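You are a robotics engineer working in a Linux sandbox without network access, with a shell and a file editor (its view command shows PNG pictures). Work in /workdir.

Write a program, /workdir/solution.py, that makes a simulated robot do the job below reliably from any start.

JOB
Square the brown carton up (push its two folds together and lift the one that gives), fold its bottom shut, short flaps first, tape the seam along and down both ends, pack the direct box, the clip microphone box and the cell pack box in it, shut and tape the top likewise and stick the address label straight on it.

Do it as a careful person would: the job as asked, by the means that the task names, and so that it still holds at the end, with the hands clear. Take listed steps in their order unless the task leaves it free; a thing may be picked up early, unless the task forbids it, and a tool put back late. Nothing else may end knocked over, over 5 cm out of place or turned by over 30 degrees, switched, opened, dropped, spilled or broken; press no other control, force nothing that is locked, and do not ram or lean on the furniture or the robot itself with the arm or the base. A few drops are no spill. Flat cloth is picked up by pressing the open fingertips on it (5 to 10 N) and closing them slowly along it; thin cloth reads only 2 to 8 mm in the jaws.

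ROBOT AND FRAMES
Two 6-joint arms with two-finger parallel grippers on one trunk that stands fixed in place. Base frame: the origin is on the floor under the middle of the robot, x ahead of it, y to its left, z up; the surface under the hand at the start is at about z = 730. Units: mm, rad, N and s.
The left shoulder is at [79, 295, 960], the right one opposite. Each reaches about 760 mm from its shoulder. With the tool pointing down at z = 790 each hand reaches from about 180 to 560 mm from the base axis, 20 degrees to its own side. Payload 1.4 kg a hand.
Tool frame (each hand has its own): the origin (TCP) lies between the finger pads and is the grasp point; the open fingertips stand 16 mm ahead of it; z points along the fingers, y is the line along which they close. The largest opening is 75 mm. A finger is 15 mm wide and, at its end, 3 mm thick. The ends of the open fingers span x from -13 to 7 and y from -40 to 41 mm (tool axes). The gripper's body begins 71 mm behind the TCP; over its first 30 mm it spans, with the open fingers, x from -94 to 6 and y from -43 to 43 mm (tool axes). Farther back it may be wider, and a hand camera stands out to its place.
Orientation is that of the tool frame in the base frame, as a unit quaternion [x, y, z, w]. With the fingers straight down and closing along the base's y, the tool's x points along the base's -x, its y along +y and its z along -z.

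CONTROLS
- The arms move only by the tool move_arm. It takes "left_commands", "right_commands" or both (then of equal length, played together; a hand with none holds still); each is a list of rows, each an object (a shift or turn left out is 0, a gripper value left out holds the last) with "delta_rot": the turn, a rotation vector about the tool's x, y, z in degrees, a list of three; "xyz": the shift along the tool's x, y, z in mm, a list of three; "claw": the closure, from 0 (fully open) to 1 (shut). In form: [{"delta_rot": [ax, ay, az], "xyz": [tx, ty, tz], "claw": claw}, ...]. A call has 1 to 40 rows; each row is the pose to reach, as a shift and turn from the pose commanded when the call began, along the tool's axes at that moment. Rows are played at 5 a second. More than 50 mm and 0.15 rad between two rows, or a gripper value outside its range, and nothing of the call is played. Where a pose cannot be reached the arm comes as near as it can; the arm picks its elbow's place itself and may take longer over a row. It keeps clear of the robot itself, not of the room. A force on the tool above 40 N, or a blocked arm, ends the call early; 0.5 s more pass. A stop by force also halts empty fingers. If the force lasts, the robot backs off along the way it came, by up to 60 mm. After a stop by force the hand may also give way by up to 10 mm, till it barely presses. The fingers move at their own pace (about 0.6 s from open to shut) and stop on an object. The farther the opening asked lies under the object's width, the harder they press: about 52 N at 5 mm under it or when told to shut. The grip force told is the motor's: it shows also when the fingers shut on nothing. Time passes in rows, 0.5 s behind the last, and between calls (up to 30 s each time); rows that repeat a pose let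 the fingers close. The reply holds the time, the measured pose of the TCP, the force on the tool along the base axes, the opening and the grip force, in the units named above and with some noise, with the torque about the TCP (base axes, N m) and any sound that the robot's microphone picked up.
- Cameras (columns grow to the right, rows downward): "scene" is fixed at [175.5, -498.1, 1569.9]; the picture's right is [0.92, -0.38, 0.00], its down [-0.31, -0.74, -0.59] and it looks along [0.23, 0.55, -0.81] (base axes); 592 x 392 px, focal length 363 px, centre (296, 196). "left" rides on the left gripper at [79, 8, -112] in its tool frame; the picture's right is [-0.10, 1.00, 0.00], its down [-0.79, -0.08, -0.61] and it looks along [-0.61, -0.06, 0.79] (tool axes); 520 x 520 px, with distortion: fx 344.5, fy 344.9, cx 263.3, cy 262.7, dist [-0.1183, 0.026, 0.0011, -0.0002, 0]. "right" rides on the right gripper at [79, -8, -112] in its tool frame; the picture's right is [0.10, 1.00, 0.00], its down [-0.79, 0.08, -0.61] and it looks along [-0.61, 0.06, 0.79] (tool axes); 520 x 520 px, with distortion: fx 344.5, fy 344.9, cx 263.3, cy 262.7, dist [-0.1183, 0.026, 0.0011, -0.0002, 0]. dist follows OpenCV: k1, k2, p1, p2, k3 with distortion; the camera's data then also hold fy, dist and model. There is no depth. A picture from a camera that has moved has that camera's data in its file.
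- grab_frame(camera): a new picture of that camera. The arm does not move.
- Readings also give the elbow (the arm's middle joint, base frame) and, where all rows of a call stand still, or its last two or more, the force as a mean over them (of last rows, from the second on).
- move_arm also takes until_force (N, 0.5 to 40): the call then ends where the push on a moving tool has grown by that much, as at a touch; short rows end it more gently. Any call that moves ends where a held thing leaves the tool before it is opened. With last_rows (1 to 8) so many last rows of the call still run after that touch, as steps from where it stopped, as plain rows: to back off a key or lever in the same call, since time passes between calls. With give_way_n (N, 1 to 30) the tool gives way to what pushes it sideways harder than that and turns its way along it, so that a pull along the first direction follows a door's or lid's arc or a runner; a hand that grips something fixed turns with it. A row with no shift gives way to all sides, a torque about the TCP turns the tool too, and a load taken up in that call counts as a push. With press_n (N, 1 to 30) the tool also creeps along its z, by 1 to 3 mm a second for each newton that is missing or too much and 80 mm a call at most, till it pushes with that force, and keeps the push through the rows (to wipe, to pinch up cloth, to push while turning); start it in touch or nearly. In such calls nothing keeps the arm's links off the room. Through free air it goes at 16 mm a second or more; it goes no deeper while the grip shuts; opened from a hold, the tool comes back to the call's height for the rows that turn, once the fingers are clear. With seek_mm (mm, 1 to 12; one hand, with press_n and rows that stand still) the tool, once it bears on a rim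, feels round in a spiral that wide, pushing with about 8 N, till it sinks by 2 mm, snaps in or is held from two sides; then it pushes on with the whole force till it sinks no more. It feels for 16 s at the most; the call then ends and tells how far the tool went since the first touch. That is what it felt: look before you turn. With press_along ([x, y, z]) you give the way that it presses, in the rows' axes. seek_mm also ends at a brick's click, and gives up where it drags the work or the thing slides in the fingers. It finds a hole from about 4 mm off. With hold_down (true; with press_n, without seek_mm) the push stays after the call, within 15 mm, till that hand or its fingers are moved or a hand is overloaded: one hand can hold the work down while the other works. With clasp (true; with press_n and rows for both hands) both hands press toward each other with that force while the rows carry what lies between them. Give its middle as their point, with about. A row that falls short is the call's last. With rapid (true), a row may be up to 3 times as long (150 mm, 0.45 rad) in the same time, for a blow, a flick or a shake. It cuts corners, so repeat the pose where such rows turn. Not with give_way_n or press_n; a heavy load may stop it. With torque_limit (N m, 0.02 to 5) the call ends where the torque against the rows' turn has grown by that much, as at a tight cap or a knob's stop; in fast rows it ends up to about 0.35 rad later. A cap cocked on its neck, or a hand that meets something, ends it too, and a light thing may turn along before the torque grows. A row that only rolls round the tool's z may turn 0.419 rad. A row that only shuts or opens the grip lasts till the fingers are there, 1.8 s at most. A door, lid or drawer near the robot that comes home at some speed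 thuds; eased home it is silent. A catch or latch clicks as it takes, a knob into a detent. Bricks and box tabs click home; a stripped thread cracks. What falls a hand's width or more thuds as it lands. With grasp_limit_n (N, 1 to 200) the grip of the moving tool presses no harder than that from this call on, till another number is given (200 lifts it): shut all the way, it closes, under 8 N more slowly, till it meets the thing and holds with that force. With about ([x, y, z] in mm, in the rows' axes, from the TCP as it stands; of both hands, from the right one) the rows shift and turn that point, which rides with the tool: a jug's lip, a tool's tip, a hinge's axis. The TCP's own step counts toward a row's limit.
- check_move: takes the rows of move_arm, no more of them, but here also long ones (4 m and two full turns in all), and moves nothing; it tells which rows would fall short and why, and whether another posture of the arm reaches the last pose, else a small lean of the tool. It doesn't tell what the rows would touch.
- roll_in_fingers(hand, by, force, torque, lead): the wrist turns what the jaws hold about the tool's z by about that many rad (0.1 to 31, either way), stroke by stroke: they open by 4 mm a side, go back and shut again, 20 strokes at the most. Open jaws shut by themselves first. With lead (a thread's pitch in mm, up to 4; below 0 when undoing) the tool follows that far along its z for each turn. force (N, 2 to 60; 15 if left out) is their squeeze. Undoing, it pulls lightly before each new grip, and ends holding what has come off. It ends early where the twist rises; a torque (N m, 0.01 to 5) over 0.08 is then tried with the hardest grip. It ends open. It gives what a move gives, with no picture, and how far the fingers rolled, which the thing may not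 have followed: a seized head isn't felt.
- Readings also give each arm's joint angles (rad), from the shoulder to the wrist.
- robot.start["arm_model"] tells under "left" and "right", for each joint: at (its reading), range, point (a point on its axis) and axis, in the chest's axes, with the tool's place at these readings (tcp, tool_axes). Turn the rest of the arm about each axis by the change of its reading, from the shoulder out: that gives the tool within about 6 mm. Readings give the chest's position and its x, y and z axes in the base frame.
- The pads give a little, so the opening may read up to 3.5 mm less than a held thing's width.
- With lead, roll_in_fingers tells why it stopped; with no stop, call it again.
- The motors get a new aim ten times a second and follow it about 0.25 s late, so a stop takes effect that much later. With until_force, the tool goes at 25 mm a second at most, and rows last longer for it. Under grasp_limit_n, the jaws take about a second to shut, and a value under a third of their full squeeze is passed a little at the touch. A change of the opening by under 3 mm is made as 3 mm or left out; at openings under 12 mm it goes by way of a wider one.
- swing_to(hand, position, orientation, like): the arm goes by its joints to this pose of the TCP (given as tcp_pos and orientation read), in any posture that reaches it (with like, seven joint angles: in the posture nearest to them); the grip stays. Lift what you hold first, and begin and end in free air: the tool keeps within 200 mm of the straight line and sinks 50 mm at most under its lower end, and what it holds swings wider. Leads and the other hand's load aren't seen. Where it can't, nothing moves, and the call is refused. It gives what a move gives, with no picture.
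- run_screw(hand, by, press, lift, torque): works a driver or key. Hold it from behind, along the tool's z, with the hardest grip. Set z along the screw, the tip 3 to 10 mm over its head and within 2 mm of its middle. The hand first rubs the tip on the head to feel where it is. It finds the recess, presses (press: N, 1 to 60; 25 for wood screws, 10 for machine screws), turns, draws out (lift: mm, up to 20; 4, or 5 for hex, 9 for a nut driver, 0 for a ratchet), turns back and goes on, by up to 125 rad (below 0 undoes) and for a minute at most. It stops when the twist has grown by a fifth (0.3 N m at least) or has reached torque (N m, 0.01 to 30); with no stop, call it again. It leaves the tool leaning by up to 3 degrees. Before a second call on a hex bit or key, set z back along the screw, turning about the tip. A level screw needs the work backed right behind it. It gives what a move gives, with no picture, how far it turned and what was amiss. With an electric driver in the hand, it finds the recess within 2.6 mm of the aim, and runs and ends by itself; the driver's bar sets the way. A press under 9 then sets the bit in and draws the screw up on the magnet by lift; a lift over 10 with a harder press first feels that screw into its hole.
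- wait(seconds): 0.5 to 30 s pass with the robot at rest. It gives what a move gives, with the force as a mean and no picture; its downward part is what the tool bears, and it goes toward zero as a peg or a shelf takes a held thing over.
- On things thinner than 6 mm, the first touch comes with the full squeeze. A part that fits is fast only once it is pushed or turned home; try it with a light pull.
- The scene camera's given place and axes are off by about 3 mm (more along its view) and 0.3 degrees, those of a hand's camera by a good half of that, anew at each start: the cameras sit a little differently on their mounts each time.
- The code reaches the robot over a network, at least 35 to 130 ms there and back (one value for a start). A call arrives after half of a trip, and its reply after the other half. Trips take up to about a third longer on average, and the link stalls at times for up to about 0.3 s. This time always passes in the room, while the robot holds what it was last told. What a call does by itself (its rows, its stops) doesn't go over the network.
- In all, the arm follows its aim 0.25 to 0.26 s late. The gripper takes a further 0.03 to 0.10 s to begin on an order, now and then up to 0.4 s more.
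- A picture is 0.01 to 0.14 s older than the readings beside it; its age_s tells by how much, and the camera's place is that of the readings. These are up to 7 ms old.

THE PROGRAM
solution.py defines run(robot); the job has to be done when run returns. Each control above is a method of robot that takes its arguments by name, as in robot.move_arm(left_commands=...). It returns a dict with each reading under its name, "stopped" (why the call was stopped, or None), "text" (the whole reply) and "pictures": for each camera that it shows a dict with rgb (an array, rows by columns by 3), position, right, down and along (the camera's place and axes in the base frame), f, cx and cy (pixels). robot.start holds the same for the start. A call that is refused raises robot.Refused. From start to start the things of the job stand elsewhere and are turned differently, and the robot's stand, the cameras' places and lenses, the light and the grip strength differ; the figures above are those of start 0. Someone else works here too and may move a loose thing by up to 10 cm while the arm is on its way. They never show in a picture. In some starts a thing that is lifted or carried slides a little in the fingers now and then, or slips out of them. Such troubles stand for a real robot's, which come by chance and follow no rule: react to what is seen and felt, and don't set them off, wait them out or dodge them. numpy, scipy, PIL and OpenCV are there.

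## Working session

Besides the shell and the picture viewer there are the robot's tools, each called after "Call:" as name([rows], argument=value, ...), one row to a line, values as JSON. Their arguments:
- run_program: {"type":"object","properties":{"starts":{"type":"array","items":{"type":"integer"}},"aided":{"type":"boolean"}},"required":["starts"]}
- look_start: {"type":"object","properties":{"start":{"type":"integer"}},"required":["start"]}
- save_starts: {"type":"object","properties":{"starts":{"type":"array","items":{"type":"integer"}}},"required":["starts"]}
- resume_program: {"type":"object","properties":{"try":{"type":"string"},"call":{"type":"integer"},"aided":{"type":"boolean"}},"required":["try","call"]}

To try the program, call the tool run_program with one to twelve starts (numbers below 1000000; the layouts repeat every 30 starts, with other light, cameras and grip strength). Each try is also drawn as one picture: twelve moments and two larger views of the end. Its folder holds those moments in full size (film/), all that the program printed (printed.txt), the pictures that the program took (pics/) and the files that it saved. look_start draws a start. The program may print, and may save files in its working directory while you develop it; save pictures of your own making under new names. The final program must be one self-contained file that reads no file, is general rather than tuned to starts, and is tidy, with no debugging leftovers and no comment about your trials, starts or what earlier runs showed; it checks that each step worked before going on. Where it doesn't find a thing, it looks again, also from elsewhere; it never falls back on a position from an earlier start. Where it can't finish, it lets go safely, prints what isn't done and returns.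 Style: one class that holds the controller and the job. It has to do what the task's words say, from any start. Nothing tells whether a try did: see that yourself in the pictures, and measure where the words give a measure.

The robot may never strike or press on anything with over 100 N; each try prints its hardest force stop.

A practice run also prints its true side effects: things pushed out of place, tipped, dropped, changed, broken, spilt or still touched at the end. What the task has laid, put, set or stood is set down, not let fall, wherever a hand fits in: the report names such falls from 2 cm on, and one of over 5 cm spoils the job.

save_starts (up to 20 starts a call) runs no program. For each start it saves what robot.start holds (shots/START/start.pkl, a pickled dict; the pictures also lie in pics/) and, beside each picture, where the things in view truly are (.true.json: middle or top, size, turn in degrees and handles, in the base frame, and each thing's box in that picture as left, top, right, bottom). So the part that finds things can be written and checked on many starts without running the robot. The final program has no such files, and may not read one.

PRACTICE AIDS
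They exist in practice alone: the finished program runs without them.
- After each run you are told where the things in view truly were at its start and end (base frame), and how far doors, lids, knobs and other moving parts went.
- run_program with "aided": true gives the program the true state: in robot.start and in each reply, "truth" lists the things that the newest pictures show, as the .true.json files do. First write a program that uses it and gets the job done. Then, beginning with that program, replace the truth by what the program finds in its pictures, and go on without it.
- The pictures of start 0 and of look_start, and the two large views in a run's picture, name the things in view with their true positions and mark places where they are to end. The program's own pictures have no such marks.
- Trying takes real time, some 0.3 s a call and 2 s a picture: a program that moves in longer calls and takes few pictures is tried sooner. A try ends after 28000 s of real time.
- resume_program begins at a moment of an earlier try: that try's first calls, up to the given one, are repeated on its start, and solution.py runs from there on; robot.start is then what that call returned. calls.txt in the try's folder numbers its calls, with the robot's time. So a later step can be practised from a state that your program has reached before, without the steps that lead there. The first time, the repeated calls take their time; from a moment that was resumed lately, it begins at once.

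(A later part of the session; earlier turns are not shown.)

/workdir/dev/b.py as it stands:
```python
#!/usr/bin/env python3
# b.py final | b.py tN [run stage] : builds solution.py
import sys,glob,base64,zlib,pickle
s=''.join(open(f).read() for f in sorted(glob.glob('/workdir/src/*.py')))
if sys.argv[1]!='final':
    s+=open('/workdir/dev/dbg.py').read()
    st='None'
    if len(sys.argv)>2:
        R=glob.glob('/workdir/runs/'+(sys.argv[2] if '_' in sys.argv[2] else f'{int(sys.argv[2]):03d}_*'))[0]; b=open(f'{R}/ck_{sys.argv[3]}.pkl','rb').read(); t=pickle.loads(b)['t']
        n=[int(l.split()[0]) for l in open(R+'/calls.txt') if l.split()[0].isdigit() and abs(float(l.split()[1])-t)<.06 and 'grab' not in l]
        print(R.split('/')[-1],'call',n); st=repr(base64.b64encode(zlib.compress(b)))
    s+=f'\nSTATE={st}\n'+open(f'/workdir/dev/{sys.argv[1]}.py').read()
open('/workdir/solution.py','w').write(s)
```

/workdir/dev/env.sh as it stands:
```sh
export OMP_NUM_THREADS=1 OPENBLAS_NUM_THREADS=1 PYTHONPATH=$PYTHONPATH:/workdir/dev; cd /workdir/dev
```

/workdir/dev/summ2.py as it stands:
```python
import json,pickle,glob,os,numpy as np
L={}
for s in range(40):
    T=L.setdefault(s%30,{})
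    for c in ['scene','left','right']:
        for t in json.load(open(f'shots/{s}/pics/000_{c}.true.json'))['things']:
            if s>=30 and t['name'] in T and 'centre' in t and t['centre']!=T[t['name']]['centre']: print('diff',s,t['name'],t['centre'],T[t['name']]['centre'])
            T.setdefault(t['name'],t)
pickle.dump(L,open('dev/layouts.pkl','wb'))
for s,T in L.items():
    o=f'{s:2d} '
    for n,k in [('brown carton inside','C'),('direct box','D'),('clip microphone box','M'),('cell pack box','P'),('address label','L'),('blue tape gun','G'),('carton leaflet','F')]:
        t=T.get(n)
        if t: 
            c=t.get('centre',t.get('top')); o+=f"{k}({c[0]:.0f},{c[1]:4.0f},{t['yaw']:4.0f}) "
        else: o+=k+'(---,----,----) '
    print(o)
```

```bash
cd /workdir; cat src/a_poses.py src/b_motion.py src/d_stations.py
```

```text
# ------------------------------------------------------------------------------------------- tool poses
# c is the carton's middle and Y its heading: x away from the robot, y along the seams to the left.

FOLD_SPOT = {'left': (0, -3, 16), 'right': (0, -30, 16)}
FOLD_LEAN = {'left': -33, 'right': 30}
FOLD_WIDTH = {'left': 0, 'right': 60}
# The height of each fingertip's edge when it sits in a fold, and when the finger rests on the table.
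FOLD_HEIGHT = {'left': 2.3, 'right': 9.5}
FOLD_HEEL = {'left': 2.8, 'right': 1.0}
# How far ahead of its middle and how high the carton is clasped as it lies or stands, and the hands' pitch.
CLASP = {LYING: (0, 848, 10), INVERTED: (-44, 851, 62), LYING_AGAIN: (0, 848, 10), UPRIGHT: (-44, 800, 52)}
CLASP_LEAN = 44
LIFT = 32
LABEL_ASIDE = -36
STANDING = {INVERTED: TABLE + 121, UPRIGHT: TABLE + 53}
# Tool poses on the gun's handle: those that reach it as it lies, and the one that works with it.
GUN_CARRY = [(vec(-72, -18.5, -2), ry(-pitch) @ DOWN) for pitch in (0, 10, 20, 30, 40, 50, -12)]
GUN_WORK = vec(-42, -18.5, -2), rz(180) @ DOWN
# Where each box goes in the carton, how far from its middle it is gripped, and how the hand leans there.
PACKING = {'direct box': ((-7, -3), 22, 0), 'clip microphone box': ((18, -37), 36, -8),
           'cell pack box': ((16, 60), -12, -9)}


def level(point, height):
    return vec(point[0], point[1], height)


def at_fold(hand, c, Y, out, height):
    """A leaning fingertip beside a fold of the flat carton."""
    point = level(c, TABLE + height) + Y @ vec(0, SIDE[hand] * (174 + out), 0)
    return tip_at(point, Y @ rx(FOLD_LEAN[hand]) @ DOWN, FOLD_SPOT[hand])


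def in_notch(foot, Y, shear, up=0):
    """The right pad's corner in the notch on top of the wall that stands on foot, and that corner's place."""
    point = foot + Y @ vec(0, -140 * cos(shear) - 2, 140 * sin(shear) + up)
    return tip_at(point, Y @ rx(np.interp(shear, (100, 130), (30, 12))) @ DOWN, FOLD_SPOT['right']), point


def hinged_at(c, Y, foot, tipped):
    """The middle of the tube when it is tipped about its far lower edge, which is foot ahead of its middle."""
    return c + Y @ (np.eye(3) - ry(tipped)) @ vec(foot, 0, -74)


def at_fork(c, Y, tipped, pitch, depth, low=0):
    """The right fingers around the upper near flap of the tube, whose edge is depth inside and low under them."""
    R = Y @ ry(90 - pitch) @ rz(25) @ ry(90) @ rz(-90)
    return c + Y @ ry(tipped) @ vec(-121, 0, 72) + R @ vec(0, -low, depth - 16), R


def astride(hand, point, Y, pitch, lean, out):
    """An open hand whose lower pad faces an end wall, level with a point of the carton's middle plane."""
    s = SIDE[hand]
    return tip_at(point + Y @ vec(0, s * (104 + out), 0), Y @ ry(-pitch) @ rx(-s * lean) @ DOWN, (-1.5, s * 37.5, 16))


def sideways(hand, lean, pitch):
    """Tool axes of a hand that reaches in from its own side with the camera underneath."""
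    return ry(-pitch) @ rx(-SIDE[hand] * lean) @ rz(-90 * SIDE[hand]) @ DOWN


def on_short_flap(hand, c, Y, angle, radius=56, out=0):
    """Tool pose, point of touch and way of the push for shut fingers that fold a short flap in."""
    s = SIDE[hand]
    normal = Y @ vec(0, s * cos(angle), sin(angle))
    point = c + Y @ vec(0, s * (102 - radius * sin(angle)), 47 + radius * cos(angle)) + (2 + out) * normal
    R = Y @ sideways(hand, np.interp(angle, (0, 90, 135, 160), (52, 45, 36, 25)), 10)
    return tip_at(point, R, (np.interp(angle, (35, 60), (-9, 6)), 0, 16)), point, -normal


def inside_short_flap(hand, c, Y, angle, radius=55, out=0):
    """The same for the outer pad of a hand that bends a short flap outward."""
    s = SIDE[hand]
    normal = Y @ vec(0, s * cos(angle), -sin(angle))
    point = c + Y @ vec(0, s * (102 + radius * sin(angle)), 47 + radius * cos(angle)) - (2 + out) * normal
    R = Y @ ry(-10) @ rx(-s * np.interp(angle, (0, 70), (8, 45))) @ DOWN
    return tip_at(point, R, (-1.5, -s * 25, 16)), point, normal


def on_long_flap(hand, c, Y, angle, radius=56, out=0):
    """The same for a long flap: the left hand has the far one, the right hand the near one."""
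    s = SIDE[hand]
    normal = Y @ vec(s * cos(angle), 0, sin(angle))
    point = (c + Y @ vec(s * (72 - radius * sin(angle)), 8 + 4 * s, 51 + radius * cos(angle))
             + (2 + out + 5 * cos(angle)) * normal)
    R = Y @ sideways(hand, np.interp(angle, (0, 40), (58, 52)), 8)
    return tip_at(point, R, (6 * sin(angle), 0, 16)), point, -normal


def on_both_flaps(c, Y, angle, up=0):
    """Tool pose, point of touch and opening for the left hand with a finger on each long flap."""
    point = c + Y @ vec(0, 80, 51 + 52 * cos(angle) + 2 * sin(angle) + up)
    return tip_at(point, Y @ sideways('left', 45, 0), (6, 0, 16)), point, 2 * (72 - 52 * sin(angle))


def over_the_gun(c, Y, up):
    """The left fingertips on the shut flaps, reaching over the gun at the carton's left end."""
    return tip_at(c + Y @ vec(10, -45, 54 + up), Y @ rz(-55) @ ry(-45) @ rz(45) @ DOWN)


def gun_at(c, Y, place, raised):
    """Pose of the gun with its roller at a place, counted from the middle of the carton's top."""
    R = Y @ rz(-90) @ rx(90) @ rz(-raised)
    return c + Y @ (place + 54 * UP) - R @ ROLLER, R


def box_grip(thing, yaw, pitch, offset, depth):
    """Tool pose in a box's frame, and the box's width between the pads."""
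    half = thing.parts[0].half
    point = rz(yaw) @ vec(-offset, 0, half[2] - depth)
    return tip_at(point, rz(yaw) @ ry(-pitch) @ DOWN), 2 * half[1 if yaw % 180 == 0 else 0]


def opening_for(name, girth):
    return min(WIDEST, girth + (44 if name == 'gun' else 20))


def label_axes(pitch, skew, flip):
    """Axes of a tool that pinches a level label which stretches along -y from it."""
    return rx(-pitch) @ DOWN @ ry(skew) @ rz(180 * flip)


def on_top(point, heading, roll):
    """Shut fingertips on a point, leaning so far that the give of the wrist keeps their push light."""
    return tip_at(point, rz(heading) @ ry(-38) @ rz(roll) @ DOWN, (6, 0, 16))


class Packer:
    """The controller and the job."""

    def __init__(self, robot):
        self.robot = robot
        self.reply = robot.start
        self.random = np.random.default_rng(0)
        self.error = {hand: np.zeros(len(ARM_SPREAD)) for hand in HANDS}
        self.error['scene'] = np.zeros(len(SCENE_SPREAD))
        self.aim = {hand: self.joints(hand) for hand in HANDS}
        self.width = {hand: WIDEST for hand in HANDS}
        self.mounts = {hand: self.mount(hand) for hand in HANDS}
        self.busy = ()
        self.things = {}
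        self.unseen = [part((700, 0, TABLE), (540, 900, 105)), part((900, 0, TABLE), (300, 900, 290))]
        self.sounds = []
        self.table = None
        self.turns = LYING
        self.stations = {}
        self.homes = {}
        self.gun_worth = 20
        self.trim = np.zeros(3)
        self.mislaid = set()
        self.taped = []
        self.packed = []
        self.hold = None
        self.labelled = False

    # ------------------------------------------------------------------------------------ true kinematics

    def joints(self, hand):
        return np.delete(np.array(self.reply[hand + '_joint angles'], float), 2)

    def foot(self, hand):
        """Pose that takes the nominal arm to where it really stands."""
        error, pivot = self.error[hand], SHOULDER[hand] - 40 * UP
        R = turn(error[6:9])
        return pivot - R @ pivot + error[9:12], R

    def forward(self, hand, q):
        """True joint points, TCP and tool axes at these joint readings."""
        points, _, p, R = chain(hand, q + self.error[hand][:6] + sag(hand, q))
        shift, tilt = self.foot(hand)
        return points @ tilt.T + shift, p @ tilt.T + shift, tilt @ R

    def inverse(self, hand, pose):
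        """Joint readings at which the tool truly has this pose."""
        shift, tilt = self.foot(hand)
        q = solve_arm(hand, (pose[0] - shift) @ tilt, tilt.T @ pose[1]) - self.error[hand][:6]
        return q - sag(hand, q)

    def pose(self, hand):
        return self.forward(hand, self.joints(hand))[1:]

    def aimed(self, hand):
        return self.forward(hand, self.aim[hand])[1:]

    def spot(self, hand, spot=(-1.5, 0, 16)):
        p, R = self.pose(hand)
        return p + R @ vec(*spot)

    def pushing(self, hand, pose, *loads):
        """The aim at which the soft arm rests at a pose while it exerts (point, force) loads."""
        q = self.inverse(hand, pose)
        if np.isnan(q).any():
            return pose
        points, axes, p, _ = chain(hand, q)
        torque = sum((axes * np.cross(point + p - pose[0] - points, force)).sum(1) for point, force in loads)
        return self.forward(hand, q + torque / 1000 / STIFFNESS)[1:]

    # ------------------------------------------------------------------------------------------ clearance

    def load(self, hand):
        return next((thing for thing in self.things.values() if thing.holder == hand), None)

    def load_balls(self, thing, grip):
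        """Balls that fill a thing which has this pose in the tool frame."""
        inside = copy.copy(thing)
        inside.p, inside.R = grip
        balls = []
        for piece in parts_of(inside, hidden=True):
            radius = max(piece.half.min(), 8)
            points = lattice(piece, max(1.2 * radius, 25), radius)
            balls.append(np.c_[points, np.full(len(points), radius)])
        return np.vstack(balls)

    def balls(self, hand, q, width=None, load=True):
        """Balls that cover an arm at a posture, or at each of a stack; load may be a (thing, grip) pair."""
        points, p, R = self.forward(hand, q)
        local = hand_balls(hand, self.width[hand] if width is None else width)
        if load is True:
            load = self.load(hand) and (self.load(hand), self.load(hand).grip)
        if load:
            local = np.vstack([local, self.load_balls(*load)])
        links = [(0, 0, 50), (1, .25, 42), (1, .5, 42), (1, .75, 42), (2, 0, 46), (2, .2, 44), (2, .4, 44),
                 (2, .6, 42), (2, .8, 40), (3, 0, 40), (3, .5, 40)]
        arm = np.stack([points[..., k, :] * (1 - t) + points[..., k + 1, :] * t for k, t, _ in links], -2)
        centres = np.concatenate([arm, p[..., None, :] + local[:, :3] @ np.swapaxes(R, -1, -2)], -2)
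        radii = np.r_[[radius for _, _, radius in links], local[:, 3]]
        return np.concatenate([centres, np.broadcast_to(radii[:, None], centres.shape[:-1] + (1,))], -1)

    def obstacles(self, skip=()):
        """The parts of all that stands around, but for the named things."""
        pieces = PLATFORM + self.unseen + ([] if 'table' in skip else [TABLE_TOP])
        for thing in self.things.values():
            if thing.name not in skip and not thing.holder:
                pieces = pieces + parts_of(thing, hidden=True)
        return pieces

    def clearance(self, hand, q, skip=(), width=None, load=True):
        """Distance of an arm from the room, the things and its own foot."""
        balls = self.balls(hand, q, width, load)
        foot = beads(SHOULDER[hand] - 150 * UP, SHOULDER[hand], 62, 4)
        gap = np.minimum(gaps(balls, self.obstacles(skip)), ball_gaps(balls[..., 9:, :], foot))
        return np.minimum(gap, ball_gaps(balls[..., 11:, :], balls[..., 1:5, :]))

    def apart(self, hand, q, width=None):
        """Distance of an arm from the other one."""
        return ball_gaps(self.balls(hand, q, width), self.balls(OTHER[hand], self.aim[OTHER[hand]]))

    def route(self, hand, goal, width=None, room=22):
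        """Postures that lead to a goal through free air, by a lazily checked road map; None if there are none."""
        ends = np.array([self.aim[hand], goal])
        weight = vec(400, 400, 350, 220, 200, 130)

        def margins(q):
            return np.c_[self.clearance(hand, q, width=width), self.apart(hand, q, width) - 2 * room]

        tight = np.minimum(margins(ends), room) - 2

        def free(q):
            away = np.linalg.norm((q[:, None] - ends) * weight, axis=-1)
            wrist = self.forward(hand, q)[0][:, 4] - SHOULDER[hand]
            ahead = (rz(SIDE[hand] * np.degrees(q[:, 0])) @ wrist[..., None])[:, 0, 0]
            need = np.minimum((tight + 0.08 * away[..., None]).min(1), room)
            return (margins(q) >= need).all(1) & (ahead > 70)

        def passable(a, b):
            return free(np.linspace(a, b, 3 + int(np.linalg.norm((a - b) * weight) / 14))[1:-1]).all()

        if passable(*ends):
            return [goal]
        _, p, R = self.forward(hand, ends)
        nodes, known = ends, {(0, 1): False}
        for spread in (0.2, 0.4, 0.7):
            lifts = [self.inverse(hand, (p + up * UP - back * R[..., 2], R))
                     for up, back in self.random.uniform(0, 400 * spread, (12, 2)) * (1, 0.6)]
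            line = np.linspace(*ends, 60) + self.random.normal(0, spread, (60, 6)) - vec(0, spread / 2, 0, 0, 0, 0)
            fresh = np.vstack(lifts + [line])
            fresh = fresh[slack(fresh) > 0.03]
            nodes = np.vstack([nodes, fresh[free(fresh)]]) if len(fresh) else nodes
            cost = np.linalg.norm((nodes[:, None] - nodes) * weight, axis=-1) + 60
            for _ in range(120):
                for (i, j), good in known.items():
                    cost[i, j] = cost[j, i] = cost[i, j] if good else np.inf
                before = dijkstra(cost, indices=0, return_predecessors=True)[1]
                if before[1] < 0:
                    break
                way = [1]
                while way[0]:
                    way.insert(0, before[way[0]])
                for edge in map(tuple, np.sort(np.c_[way[:-1], way[1:]])):
                    if edge not in known:
                        known[edge] = passable(*nodes[list(edge)])
                    if not known[edge]:
                        break
                else:
                    return list(nodes[way[1:]])
        return None

    # --------------------------------------------------------------------------------------------- moving

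    def call(self, control, **arguments):
        self.reply = getattr(self.robot, control)(**arguments)
        self.sounds.append(str(self.reply.get('heard') or ''))
        for thing in self.things.values():
            if thing.holder:
                thing.p, thing.R = compose(self.pose(thing.holder), thing.grip)
        return self.reply

    def anchor(self, hand):
        """Makes the arm's aim known again, by aiming it at where it is."""
        self.aim[hand] = np.clip(self.joints(hand), LOWER, UPPER)
        _, _, p, R = chain(hand, self.aim[hand])
        try:
            self.call('swing_to', hand=hand, position=p.tolist(),
                      orientation=Rotation.from_matrix(R).as_quat().tolist(), like=self.reply[hand + '_joint angles'])
        except self.robot.Refused:
            self.aim[hand] = self.joints(hand)

    def play(self, postures, width=None, hold=0, **options):
        """Plays equally long lists of postures; a width is one opening or one for each posture."""
< truncated lines 322-350 >
... in HANDS:
                    self.anchor(hand)
                raise RuntimeError(f'a move was stopped: {stopped}')

    def posture(self, hand, pose):
        q = self.inverse(hand, pose)
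        if slack(q) < -0.12:
            raise RuntimeError(f'the {hand} hand cannot reach {pose[0].round()}')
        return np.clip(q, LOWER, UPPER)

    def move(self, paths, step=25, width=None, **options):
        """Moves one hand or both along straight lines to a pose, or through equally long lists of poses."""
        paths = {hand: [self.aimed(hand)] + (path if isinstance(path, list) else [path])
                 for hand, path in paths.items()}
        postures, counts = {hand: [] for hand in paths}, []
        for leg in range(len(next(iter(paths.values()))) - 1):
            counts.append(max(steps_between(path[leg], path[leg + 1], step, 0.11) for path in paths.values()))
            for hand, path in paths.items():
                postures[hand] += [self.posture(hand, blend(path[leg], path[leg + 1], (k + 1) / counts[-1]))
                                   for k in range(counts[-1])]
        width = {hand: np.repeat(np.broadcast_to(opening, len(counts)), counts)
                 for hand, opening in (width or {}).items()}
        self.play(postures, width, **options)

    def move_both(self, pose_of, *stages, **options):
        """Moves both hands through the poses that a function gives for a hand and each stage's arguments."""
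        self.move({hand: [pose_of(hand, *stage) for stage in stages] for hand in HANDS}, **options)

    def grip(self, hand, width, **options):
        self.play({hand: [self.aim[hand]] * 3}, {hand: width}, **options)

    def travel(self, hand, goal, width=None, hold=1):
        """Takes an arm through free air to a pose or a posture, sending the other arm aside if need be."""
        goal = self.posture(hand, goal) if isinstance(goal, tuple) else goal
        other, widest = OTHER[hand], max(self.width[hand], width or 0)
        for room in (22, 22, 8):
            clear = self.clearance(hand, goal, width=widest) > -8 and self.apart(hand, goal, widest) > 0
            way = self.route(hand, goal, widest, room) if clear or room < 22 else None
            if way and self.follow(hand, way, width, hold):
                return
            if other not in self.busy and not self.at_rest(other):
                self.follow(other, self.route(other, self.resting(other)) or [self.aim[other]])
        raise RuntimeError(f'the {hand} arm finds no free way')

    def follow(self, hand, way, width=None, hold=1):
        """Leads an arm through some postures; tells whether it has arrived."""
        postures = [q for q in way for _ in range(2)][:-1]
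        self.play({hand: postures}, None if width is None else {hand: width}, hold)
        arrived = np.abs(self.joints(hand) - self.aim[hand]).max() < (0.2 if self.load(hand) else 0.07)
        if not arrived or any('out of reach' in key for key in self.reply):
            self.anchor(hand)
            if arrived:
                self.play({hand: way[-1:]}, hold=hold)
        return arrived

    def resting(self, hand):
        s = SIDE[hand]
        return self.inverse(hand, (vec(75, 560 * s, 1040), rz(87 * s) @ ry(-25) @ DOWN))

    def at_rest(self, hand):
        return np.abs(self.aim[hand] - self.resting(hand)).max() < 0.01

    def rest(self, *hands):
        for hand in hands:
            if not self.at_rest(hand):
                self.travel(hand, self.resting(hand))

    @contextmanager
    def keeping(self, *hands):
        """Within this, these hands are not sent out of the other one's way."""
        self.busy = hands
        try:
            yield
        finally:
            self.busy = ()

    def back_off(self, hand):
        """Takes a hand straight away from what it is close to, by the way that gains the most room."""
        (p, R), plans = self.pose(hand), []
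        if self.clearance(hand, self.joints(hand)) > 12:
            return
        for back, up, aside, pitch in itertools.product((0, 1), (0, 1, 2), (0, 1), (0, 15)):
            way = -back * R[:, 2] + up * UP + aside * vec(0, SIDE[hand], 0)
            if way.any():
                poses = [(p + 70 * share * unit(way), ry(-pitch * share) @ R) for share in (0.2, 0.5, 1)]
                plans.append((np.minimum(self.ease(hand, poses, None, load=True), 15).sum() + back, poses[-1]))
        self.move({hand: max(plans, key=lambda plan: plan[0])[1]}, step=12, hold=1)

    def settle(self, hand, pose, within=1.5):
        """Leans the aim against sag and friction till the tool is at a pose; gives the shift that took."""
        for _ in range(3):
            miss = pose[0] + 16 * pose[1][:, 2] - self.spot(hand, (0, 0, 16))
            if np.linalg.norm(miss) < within:
                break
            self.move({hand: shifted(self.aimed(hand), np.clip(0.8 * miss, -8, 8))}, hold=1)
        return self.aimed(hand)[0] - pose[0]

    def feel(self, hand, direction, spot, limit):
        """Creeps along a direction till a spot of the tool stops following; gives that spot's place."""
        places = [self.spot(hand, spot)]
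        for _ in range(int(limit / 2)):
            self.move({hand: shifted(self.aimed(hand), 2 * direction)}, hold=1)
            places.append(self.spot(hand, spot))
            if len(places) > 3 and (places[-1] - places[-3]) @ direction < 1.6:
                return places[-2]
        raise RuntimeError(f'the {hand} hand feels nothing where it should')

    def dwell(self, seconds):
        self.call('wait', seconds=seconds)

    def heard(self, sound, since):
        return any(sound in heard for heard in self.sounds[since:])

    # ---------------------------------------------------------------------------------- places to work at

    def frame(self):
        """The carton's middle and heading."""
        carton = self.things['carton']
        return carton.p, rz(bearing(carton.R[:, 0]) - 90)

    def posed_carton(self, turns, c, Y, shape):
        """A copy of the carton after so many quarter turns away from the robot."""
        carton = copy.copy(self.things['carton'])
        carton.p, carton.R, carton.shape = c, Y @ ry(90 * turns) @ ON_ITS_FRONT, vec(*shape)
        self.stand(carton)
        return carton

    def set_carton(self, turns, c, Y, shape):
        self.turns, self.things['carton'] = turns, self.posed_carton(turns, c, Y, shape)

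    def on_table(self, points):
        """How far inside the table's front and left edges the outermost point lies."""
        local = (points - self.table.p) @ self.table.R
        return np.minimum(local[..., 0], -local[..., 1]).min(-1)

    def ease(self, hand, poses, width, skip=(), load=None):
        """For each pose, the smaller of the arm's clearance and its joints' slack (1 mm for 0.01 rad)."""
        q = self.inverse(hand, (np.array([p for p, _ in poses]), np.array([R for _, R in poses])))
        ease = 100 * slack(q)
        good = ease > -10
        if good.any():
            ease[good] = np.minimum(ease[good], self.clearance(hand, q[good], skip, width, load))
        return ease

    def rehearsal(self, station, c, Y):
        """The outermost tool poses (hand, poses, width, load) and the shapes of the carton in the work at a place."""
        gun = self.things['gun'], invert(GUN_WORK)
        straight, keys, cartons = np.r_[90, np.zeros(8)], [], []

        def tipping(middle):
            keys.append(('right', [at_fork(middle, Y, 0, 58, depth, 5) for depth in (-35, 28)], 45, None))

        def sliding(middle):
            keys.extend((hand, [astride(hand, level(middle, z) + Y @ vec(-44, 0, 0), Y, 52, 42, 15)
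                                for z in (800, 900)], WIDEST, None) for hand in HANDS)

        if station == 'square':
            tube = level(c, TABLE + 74) + Y @ vec(0, 70, 0)
            keys += [(hand, [at_fold(hand, c, Y, 10, z) for z in (4, 70)], FOLD_WIDTH[hand], None) for hand in HANDS]
            keys.append(('right', [in_notch(tube + Y @ vec(0, -100, -70), Y, a)[0] for a in (60, 100, 135)], 60, None))
            tipping(tube)
            cartons = [self.posed_carton(LYING, c + Y @ vec(0, y, 0), Y, np.r_[shear, np.zeros(8)])
                       for y, shear in ((0, 2), (70, 90), (120, 135))]
        for turns in {'tape': STANDING, 'pack': [UPRIGHT]}.get(station, []):
            middle = level(c, STANDING[turns])
            cartons.append(self.posed_carton(turns, middle, Y, np.r_[90, [90 * (turns == UPRIGHT)] * 4, np.zeros(4)]))
            for hand in HANDS:
                folds = [on_short_flap(hand, middle, Y, *a)[0] for a in ((0, 56, 25), (90,), (145,))]
                if station == 'pack':
                    folds += [on_short_flap(hand, middle, Y, 0, 35, 65)[0], inside_short_flap(hand, middle, Y, 0)[0]]
                else:
                    folds += [on_long_flap(hand, middle, Y, *a)[0] for a in ((0, 80, 30), (90,))]
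                keys.append((hand, folds, 0, None))
            if turns == UPRIGHT:
                sliding(middle)
            if station == 'tape':
                keys.append(('left', [on_both_flaps(middle, Y, 48)[0], over_the_gun(middle, Y, 0),
                                      over_the_gun(middle, Y, 50)], 40, None))
                way = ((-150, -50, 80), (-116, -50, 80), (-86, 18, 76), (20, 12, 35), (88, 12, 3), (119, -55, 3),
                       (220, -55, 45))
                keys.append(('right', [compose(gun_at(middle, Y, vec(3, y, z), raised), GUN_WORK)
                                       for y, z, raised in way], 22, gun))
        if station == 'tape':
            keys += [(hand, [astride(hand, level(c, 851) + Y @ vec(-44, 0, 0), Y, 62, 45, 15),
                             astride(hand, level(c, 848) + Y @ vec(15, 0, 0), Y, -10, 45, 15)], WIDEST, None)
                     for hand in HANDS]
            tube = level(c, TABLE + 74) + Y @ vec(15, 0, 0)
            tipping(tube)
            keys.append(('right', [at_fork(level(c, STANDING[INVERTED] + 8), Y, 90, 0, 28)], 0, None))
            cartons.append(self.posed_carton(LYING_AGAIN, tube, Y, np.r_[90, [90] * 4, np.zeros(4)]))
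        if station == 'pack':
            cartons.append(self.posed_carton(UPRIGHT, c, Y, np.r_[90, [90] * 4, -60, -60, 0, 0]))
            keys += [('left', [self.packing_pose(name, level(c, STANDING[UPRIGHT]), Y, up)[0] for up in (6, 95)],
                      60, None) for name in BOXES]
        return keys, cartons

    def comfort(self, station, c, Y, skip=()):
        """The least room, slack and support that a place offers for its work."""
        keys, cartons = self.rehearsal(station, c, Y)
        skip = ('table', 'carton', *BOXES, *skip)
        eases = [self.ease(hand, poses, width, skip + ('gun',) * bool(load), load).min()
                 for hand, poses, width, load in keys]
        for carton in cartons:
            points = np.vstack([lattice(piece, 70) for piece in parts_of(carton)])
            eases += [gaps(np.c_[points, np.zeros(len(points))], self.obstacles(skip)),
                      self.on_table(carton.p[None]) - (65 if station == 'square' else 55)]
        return min(eases)

    def best_place(self, station, wanted, skip=(), enough=18):
        """The most comfortable place for a station, and of good ones the nearest to the wanted x, y and yaw."""
        def worth(x):
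            return (min(self.comfort(station, level(x, TABLE), rz(x[2]), skip), enough)
                    - 0.03 * np.linalg.norm((x - wanted) * (1, 1, 3)))

        starts = [wanted + (dx, dy, 0) for dx in (0, -35, 40) for dy in (0, -60, 60)]
        scores = [worth(x) for x in starts]
        best, score = starts[np.argmax(scores)], max(scores)
        for size in (24, 24, 12, 12, 6):
            for step in np.vstack([np.eye(3), -np.eye(3)]) * (size, size, size / 3):
                value = worth(best + step)
                if value > score:
                    best, score = best + step, value
        return level(best, TABLE), rz(best[2])

    def choose_stations(self):
        """Settles where the carton is squared, taped and packed; the gun and the boxes will make way."""
        self.stations['tape'] = self.best_place('tape', vec(440, -110, 3), ['gun'])
        self.stations['pack'] = self.best_place('pack', vec(410, 45, 0), ['gun'])
        self.stations['square'] = self.frame()
        if self.comfort('square', *self.frame(), ['gun']) < 10:
            self.stations['square'] = self.best_place('square', vec(440, -160, 0), ['gun'], 25)

    def reserved(self, stations):
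        """Balls that fill the room which the arms and the carton need at these stations."""
        balls, cartons = [], []
        for station in stations:
            keys, shapes = self.rehearsal(station, *self.stations[station])
            cartons += shapes
            for hand, poses, width, load in keys:
                for pose in poses:
                    q = self.inverse(hand, pose)
                    balls += [] if np.isnan(q).any() else [self.balls(hand, q, width, load)]
        if 'square' in stations:
            (a, A), (b, B) = self.frame(), self.stations['square']
            spin = wrap(bearing(B[:, 0]) - bearing(A[:, 0]))
            cartons += [self.posed_carton(LYING, a + (b - a) * share, rz(spin * part_way) @ A, self.things['carton'].shape)
                        for share in (0, 1) for part_way in np.linspace(0, 1, 1 + int(abs(spin) / 15))]
        points = np.vstack([lattice(piece, 50) for carton in cartons for piece in parts_of(carton)])
        balls = np.vstack(balls + [np.c_[points, np.full(len(points), 8)]])
        return balls[balls[:, 2] - balls[:, 3] < TABLE + 85]

    def room_for(self, thing, reserved):
        """How far a thing is from the reserved room, from all other things and from the table's edges."""
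        pieces = parts_of(thing, hidden=True)
        points = np.vstack([lattice(piece, 30) for piece in pieces])
        others = self.obstacles(('table', 'carton', thing.name))
        return min(gaps(reserved, pieces), gaps(np.c_[points, np.zeros(len(points))], others) - 8,
                   self.on_table(points) + 8)

    def free_places(self, thing, reserved, xs, ys, yaws):
        """Copies of a thing at places on the table, each with its room, if it has any."""
        places = []
        for x, y in itertools.product(xs, ys):
            ball = vec(x, y, thing.p[2], 20)[None]
            if ball_gaps(ball, reserved) < 0 or self.on_table(ball[:, :3]) < 25:
                continue
            near = reserved[np.linalg.norm(reserved[:, :2] - (x, y), axis=1) < 260]
            for yaw in yaws:
                moved = copy.copy(thing)
                moved.p, moved.R = ball[0, :3], rz(yaw)
                places.append((self.room_for(moved, near if len(near) else reserved), moved))
        return [place for place in places if place[0] > -10]
```

```bash
. /workdir/dev/env.sh; timeout 570 python3 dry2.py 'S_*' -v
```

```text
 0 19s t(405,-128,-5) p(414,45,0) s(440,-100,6) rgu lcl lce d(440,-100,6)fork rgu fork slide ldi lcl lce slide rgu rgu square:lcfee0 lay_tape:rcfee-7
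61 16s t(417,-128,-3) p(420,45,0) s(480,-160,0) rgu lce lcl ldi d(420,-115,29)d(480,-160,0)fork rgu fork slide ldi lcl lce slide rgu rgu overfold:rs7
62 20s t(423,-122,1) p(410,45,0) s(452,-112,2) rgu ldi lcl rce lce d(412,-147,92)d(438,-124,33)d(452,-112,2)fork rgu fork slide ldi lcl lce slide rgu rgu 
33 14s t(417,-128,-5) p(432,45,0) s(456,-160,-4) rgu lcl ldi lce d(456,-160,-4)fork rgu fork slide ldi lcl lce slide rgu rgu 
34 16s t(411,-128,-5) p(432,45,0) s(440,-88,6) rgu lcl ldi rce lce d(440,-88,6)fork rgu fork slide ldi lcl lce slide rgu rgu take:lcfee7 lay_tape:rcplat7
35 16s t(422,-104,-1) p(410,45,0) s(452,-94,0) rgu ldi lce lcl d(452,-94,0)fork rgu fork slide ldi lcl lce slide rgu rgu 
36 15s t(423,-116,-1) p(410,45,0) s(474,-148,-2) rgu lce ldi d(474,-148,-2)fork rgu fork slide ldi lcl lce slide rgu rgu 
38 14s t(423,-122,-1) p(410,45,0) s(483,-210,-0) rgu lce lcl rdi ldi fork rgu fork slide ldi lcl lce slide rgu rgu overfold:rs-3
39 15s t(423,-116,1) p(416,45,0) s(474,-146,-3) rgu lcl ldi lce fork rgu fork slide ldi lcl lce slide rgu rgu 
40 19s t(417,-116,-1) p(410,45,0) s(464,-100,8) rgu lcl ldi lce d(404,-190,13)d(464,-100,8)fork rgu fork slide ldi lcl lce slide rgu rgu overfold:rs3
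12 26s t(429,-110,3) p(387,51,2) s(398,-226,-14) rgu ldi lcl rce lce d(398,-226,-14)fork rgu fork slide ldi lcl lce slide rgu rgu square:lcfee-3 tip_by_flap:rs8 lay_tape:rcfee7
43 17s t(434,-110,-1) p(426,39,0) s(438,-160,-6) rgu lcl lce ldi d(438,-160,-6)fork rgu fork slide ldi lcl lce slide rgu rgu 
44 15s t(434,-104,-1) p(416,15,0) s(387,-160,0) rgu lce d(387,-160,-0)fork rgu fork slide ldi lcl lce slide rgu rgu 
46 16s t(440,-110,1) p(420,39,0) s(429,-157,-0) rgu ldi lcl lce fork rgu fork slide ldi lcl lce slide rgu rgu 
47 15s t(434,-110,-1) p(422,45,0) s(387,-160,0) ldi lcl lce d(412,-186,25)d(387,-160,0)fork rgu fork slide ldi lcl lce slide rgu 
The label is 0 degrees off the line of the seam.
The label is 0 degrees off the line of the seam.
The label is 0 degrees off the line of the seam.
The label is 0 degrees off the line of the seam.
The label is 0 degrees off the line of the seam.
The label is 0 degrees off the line of the seam.
The label is 0 degrees off the line of the seam.
The label is 0 degrees off the line of the seam.
49 13s t(429,-122,-1) p(420,45,0) s(456,-136,0) rgu ldi lcl lce d(456,-136,-0)fork rgu fork slide ldi lcl lce slide rgu rgu 
22 2s t(423,-110,3) p(462,99,2) s(486,-142,0)  FAIL there is no place for the gun ['prepare', 'ready_gun']
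```

```bash
cd /workdir; python3 dev/summ2.py; cat src/i_work.py
```

```text
diff 36 address label [604.0, 238.0, 805.0] [605.0, 238.0, 805.0]
diff 36 brown carton front top flap [506.0, 30.0, 732.0] [506.0, 29.0, 732.0]
diff 36 blue tape gun [441.0, -444.0, 759.0] [440.0, -444.0, 759.0]
diff 36 address label [604.0, 238.0, 805.0] [605.0, 238.0, 805.0]
diff 36 brown carton front top flap [506.0, 30.0, 732.0] [506.0, 29.0, 732.0]
diff 36 blue tape gun [441.0, -444.0, 759.0] [440.0, -444.0, 759.0]
diff 36 address label [604.0, 238.0, 805.0] [605.0, 238.0, 805.0]
diff 36 brown carton front top flap [506.0, 30.0, 732.0] [506.0, 29.0, 732.0]
diff 36 blue tape gun [441.0, -444.0, 759.0] [440.0, -444.0, 759.0]
 0 C(375,-103, -88) D(346, 303, -24) M(342, 172, -60) P(452,  90,  -5) L(499, 265, -63) G(---,----,----) F(---,----,----) 
 1 C(422,-151,   0) D(501,  58, -10) M(306, 127,-127) P(489, 185,-161) L(644, 152,-113) G(462,-462,  31) F(765,-215, -89) 
 2 C(414,-232,  63) D(496, 145,-172) M(360, 142,  49) P(607,-166, 123) L(635,  45,-108) G(485,-507,  11) F(783,-374, -95) 
 3 C(493,-136, -90) D(518, 104, -93) M(439, 157,-106) P(594,  23,-115) L(721,  54, -90) G(562,-522,  10) F(---,----,----) 
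 4 C(346,-190, -61) D(538,  72, 164) M(357, 216, 148) P(626,-163,  32) L(643, 101,-101) G(513,-507,   8) F(795,-261, -91) 
 5 C(412,-170, -96) D(407, 251,-124) M(346,  73, -77) P(552, 100, 179) L(651,  95, -86) G(---,----,----) F(775,-253, -93) 
 6 C(401, -49, -53) D(404, 174, -96) M(318, 242, -81) P(501, 210,-101) L(605, 238, -76) G(440,-444,  10) F(---,----,----) 
 7 C(342,-168, -87) D(480, 199,-158) M(392,  61, 113) P(582,-133,  24) L(646,  71,-106) G(517,-458,   5) F(---,----,----) 
 8 C(443,-136, -90) D(565,  63,-118) M(341, 125, -95) P(547, 190,   5) L(671,  54, -90) G(512,-522,  10) F(---,----,----) 
 9 C(433, -74, -93) D(541, 152,  86) M(397, 203, -22) P(650, -13, 153) L(699, 186,-102) G(486,-404,   9) F(---,----,----) 
10 C(413,-284, -19) D(379, -25,  11) M(342, 203, -67) P(592, -77, -14) L(647,  62,-100) G(---,----,----) F(---,----,----) 
11 C(361, -87,-107) D(397, 335,-143) M(402, 199,-168) P(548,  88, -44) L(661, 177, -79) G(---,----,----) F(---,----,----) 
12 C(286,-177, -83) D(403, 186, 135) M(284,  18,  63) P(593, -21,  50) L(514, 127,-106) G(403,-539,  -4) F(737,-307, -92) 
13 C(455,-220, -96) D(438, -60,-179) M(414,  84,  46) P(601,  45,  -2) L(721, -46, -90) G(---,----,----) F(---,----,----) 
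14 C(350, -98, -36) D(387, 261,  39) M(261, 229, -52) P(443, 138, -87) L(562, 114, -75) G(408,-405,   0) F(---,----,----) 
15 C(473,-162, -77) D(584,  73,-145) M(397, 187,  59) P(550, 212,-114) L(696, 101, -87) G(---,----,----) F(---,----,----) 
16 C(393, -86, -90) D(439, 210, 133) M(405,  83,  -1) P(526,  56,-176) L(621, 104, -90) G(462,-472,  10) F(---,----,----) 
17 C(392,-284,  -6) D(473,  82,  82) M(375,  55,  99) P(451, -54,  -3) L(571,  57, -86) G(494,-592,  29) F(---,----,----) 
18 C(392,-220, -76) D(402,  -9, 173) M(413, 102, 113) P(528,  62, 106) L(671,  33,-111) G(---,----,----) F(---,----,----) 
19 C(427,-179, -74) D(503,  94, 171) M(401,  42,  97) P(650,  32,-141) L(745,  45, -94) G(---,----,----) F(---,----,----) 
20 C(447,-112, -89) D(400, 166, 100) M(364,  53,  -9) P(493,  96, -14) L(608, 120, -73) G(484,-485,  34) F(---,----,----) 
21 C(462,-232, -65) D(486,  46, 158) M(503, 144, 165) P(702,  64,   6) L(666, -70, -93) G(---,----,----) F(---,----,----) 
22 C(517,-229,-106) D(651,  64,  40) M(478,   1,  48) P(713, -89, -90) L(770,  62,-115) G(---,----,----) F(---,----,----) 
23 C(272,-251, -61) D(405,  66,-151) M(378, -36,-171) P(556, -94,   5) L(539,  66,-123) G(---,----,----) F(---,----,----) 
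24 C(444,-314,-106) D(474,  73,-100) M(369,-133,-138) P(483, -44,-140) L(683, -33,-101) G(---,----,----) F(---,----,----) 
25 C(393,-186, -90) D(419, 144,-176) M(376,   4,  80) P(495,  60, -84) L(621,   4, -90) G(---,----,----) F(---,----,----) 
26 C(499, -74,-150) D(537, 230, 113) M(434, 133,  83) P(343,  98, 126) L(621, 104, -90) G(462,-472,  10) F(---,----,----) 
27 C(404,-106,-104) D(542,  82,  -2) M(369, 103,-163) P(496, 206,-123) L(673, 110, -94) G(---,----,----) F(---,----,----) 
28 C(393, -36, -90) D(417, 293, 174) M(318, 138,  94) P(456, 139,  41) L(621, 154, -90) G(462,-422,  10) F(---,----,----) 
29 C(486,-177,-114) D(431,  33, 121) M(359, 146,  18) P(484, 197,-159) L(715,  49, -62) G(---,----,----) F(---,----,----) 

    # ---------------------------------------------------------------------------------------------- the job

    def prepare(self):
        if not self.stations:
            self.choose_stations()
        self.ready_gun()
        self.park_boxes()

    def shut_bottom(self):
        self.turn_to(INVERTED)
        self.bring('tape')
        self.shut()

    def finish(self):
        self.return_gun()
        self.rest(*HANDS)

    def let_go(self):
        """Takes the hands away from the work and sets down what they hold, but for the sticky label."""
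        for hand in HANDS:
            self.anchor(hand)
            thing = self.load(hand)
            if thing and not self.holding(hand, thing.girth):
                self.grip(hand, opening_for(thing.name, thing.girth))
                thing.holder, thing.R = None, rz(bearing(thing.R[:, 0]))
                thing.p = level(thing.p, TABLE + thing.height)
                self.mislaid.add(thing.name)
            elif not thing and self.reply[hand + '_gripper_force'] > 4:
                self.grip(hand, self.reply[hand + '_width'] + 16)
            self.back_off(hand)
        for hand in HANDS:
            if self.load(hand) and self.load(hand).origin:
                self.set_down(hand, self.load(hand).origin)
            self.rest(hand)

    def recover(self):
        """Lets go after a mishap and finds out how things stand."""
        self.let_go()
        if 'carton' in self.things and self.stations:
            self.find_carton()
            for name in sorted(self.mislaid):
                self.find_fallen(name)
                self.mislaid.remove(name)
            self.review()

    def steps(self):
        return [('find the things', self.survey),
                ('make room', self.prepare),
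                ('square the carton', self.square),
                ('shut and tape the bottom', self.shut_bottom),
                ('turn the carton upright', lambda: self.turn_to(UPRIGHT)),
                ('pack the boxes', self.pack),
                ('shut and tape the top', self.shut),
                ('stick the label on', self.label)]

    def attempt(self, name, step):
        """Tries a step a few times; tells whether it got done."""
        for tried in range(8):
            try:
                if tried:
                    self.recover()
                step()
                return True
            except (RuntimeError, self.robot.Refused) as trouble:
                print(f'Trying to {name}: {trouble}.')
        return False

    def work(self):
        steps = self.steps()
        while steps and self.attempt(*steps[0]):
            steps.pop(0)
        if steps:
            self.attempt('let go', self.let_go)
        if 'gun' in self.homes and not self.attempt('put the tape gun back', self.finish):
            steps.append(('put the tape gun back', self.finish))
        if steps:
            print('Not done: ' + '; '.join(name for name, _ in steps) + '.')
        else:
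            print('The carton is packed, shut, taped and labelled.')
```

```bash
cd /workdir; python3 dev/b.py t5; python3 -c "import ast;ast.parse(open('solution.py').read())"; cat dev/t5.py; cat dev/l.sh
```

```text
TROUBLES = 3
def run(robot):
    d = main(robot)
    try: d.work()
    except SystemExit: pass
    d.log('end', f'cpu{time.process_time():.0f}', {k: fmt(np.r_[v[0][:2], bearing(v[1][:, 0])]) for k, v in d.stations.items()})
    t = d.truth.get('address label'); print(t and {k: t.get(k) for k in ('centre', 'yaw', 'tilt', 'foot_top_z')})
#!/bin/bash
# l.sh [lines] [run] : logs of the last run call
N=${2:-$(ls /workdir/runs | grep -v S_ | tail -1 | cut -c1-3)}
for R in /workdir/runs/${N}_*; do echo "#### ${R##*/}"; grep -v "${SKIP:-^$}" $R/log.txt | tail -${1:-200} | cut -c1-${W:-210}; tail -4 $R/printed.txt | cut -c1-200; done
```

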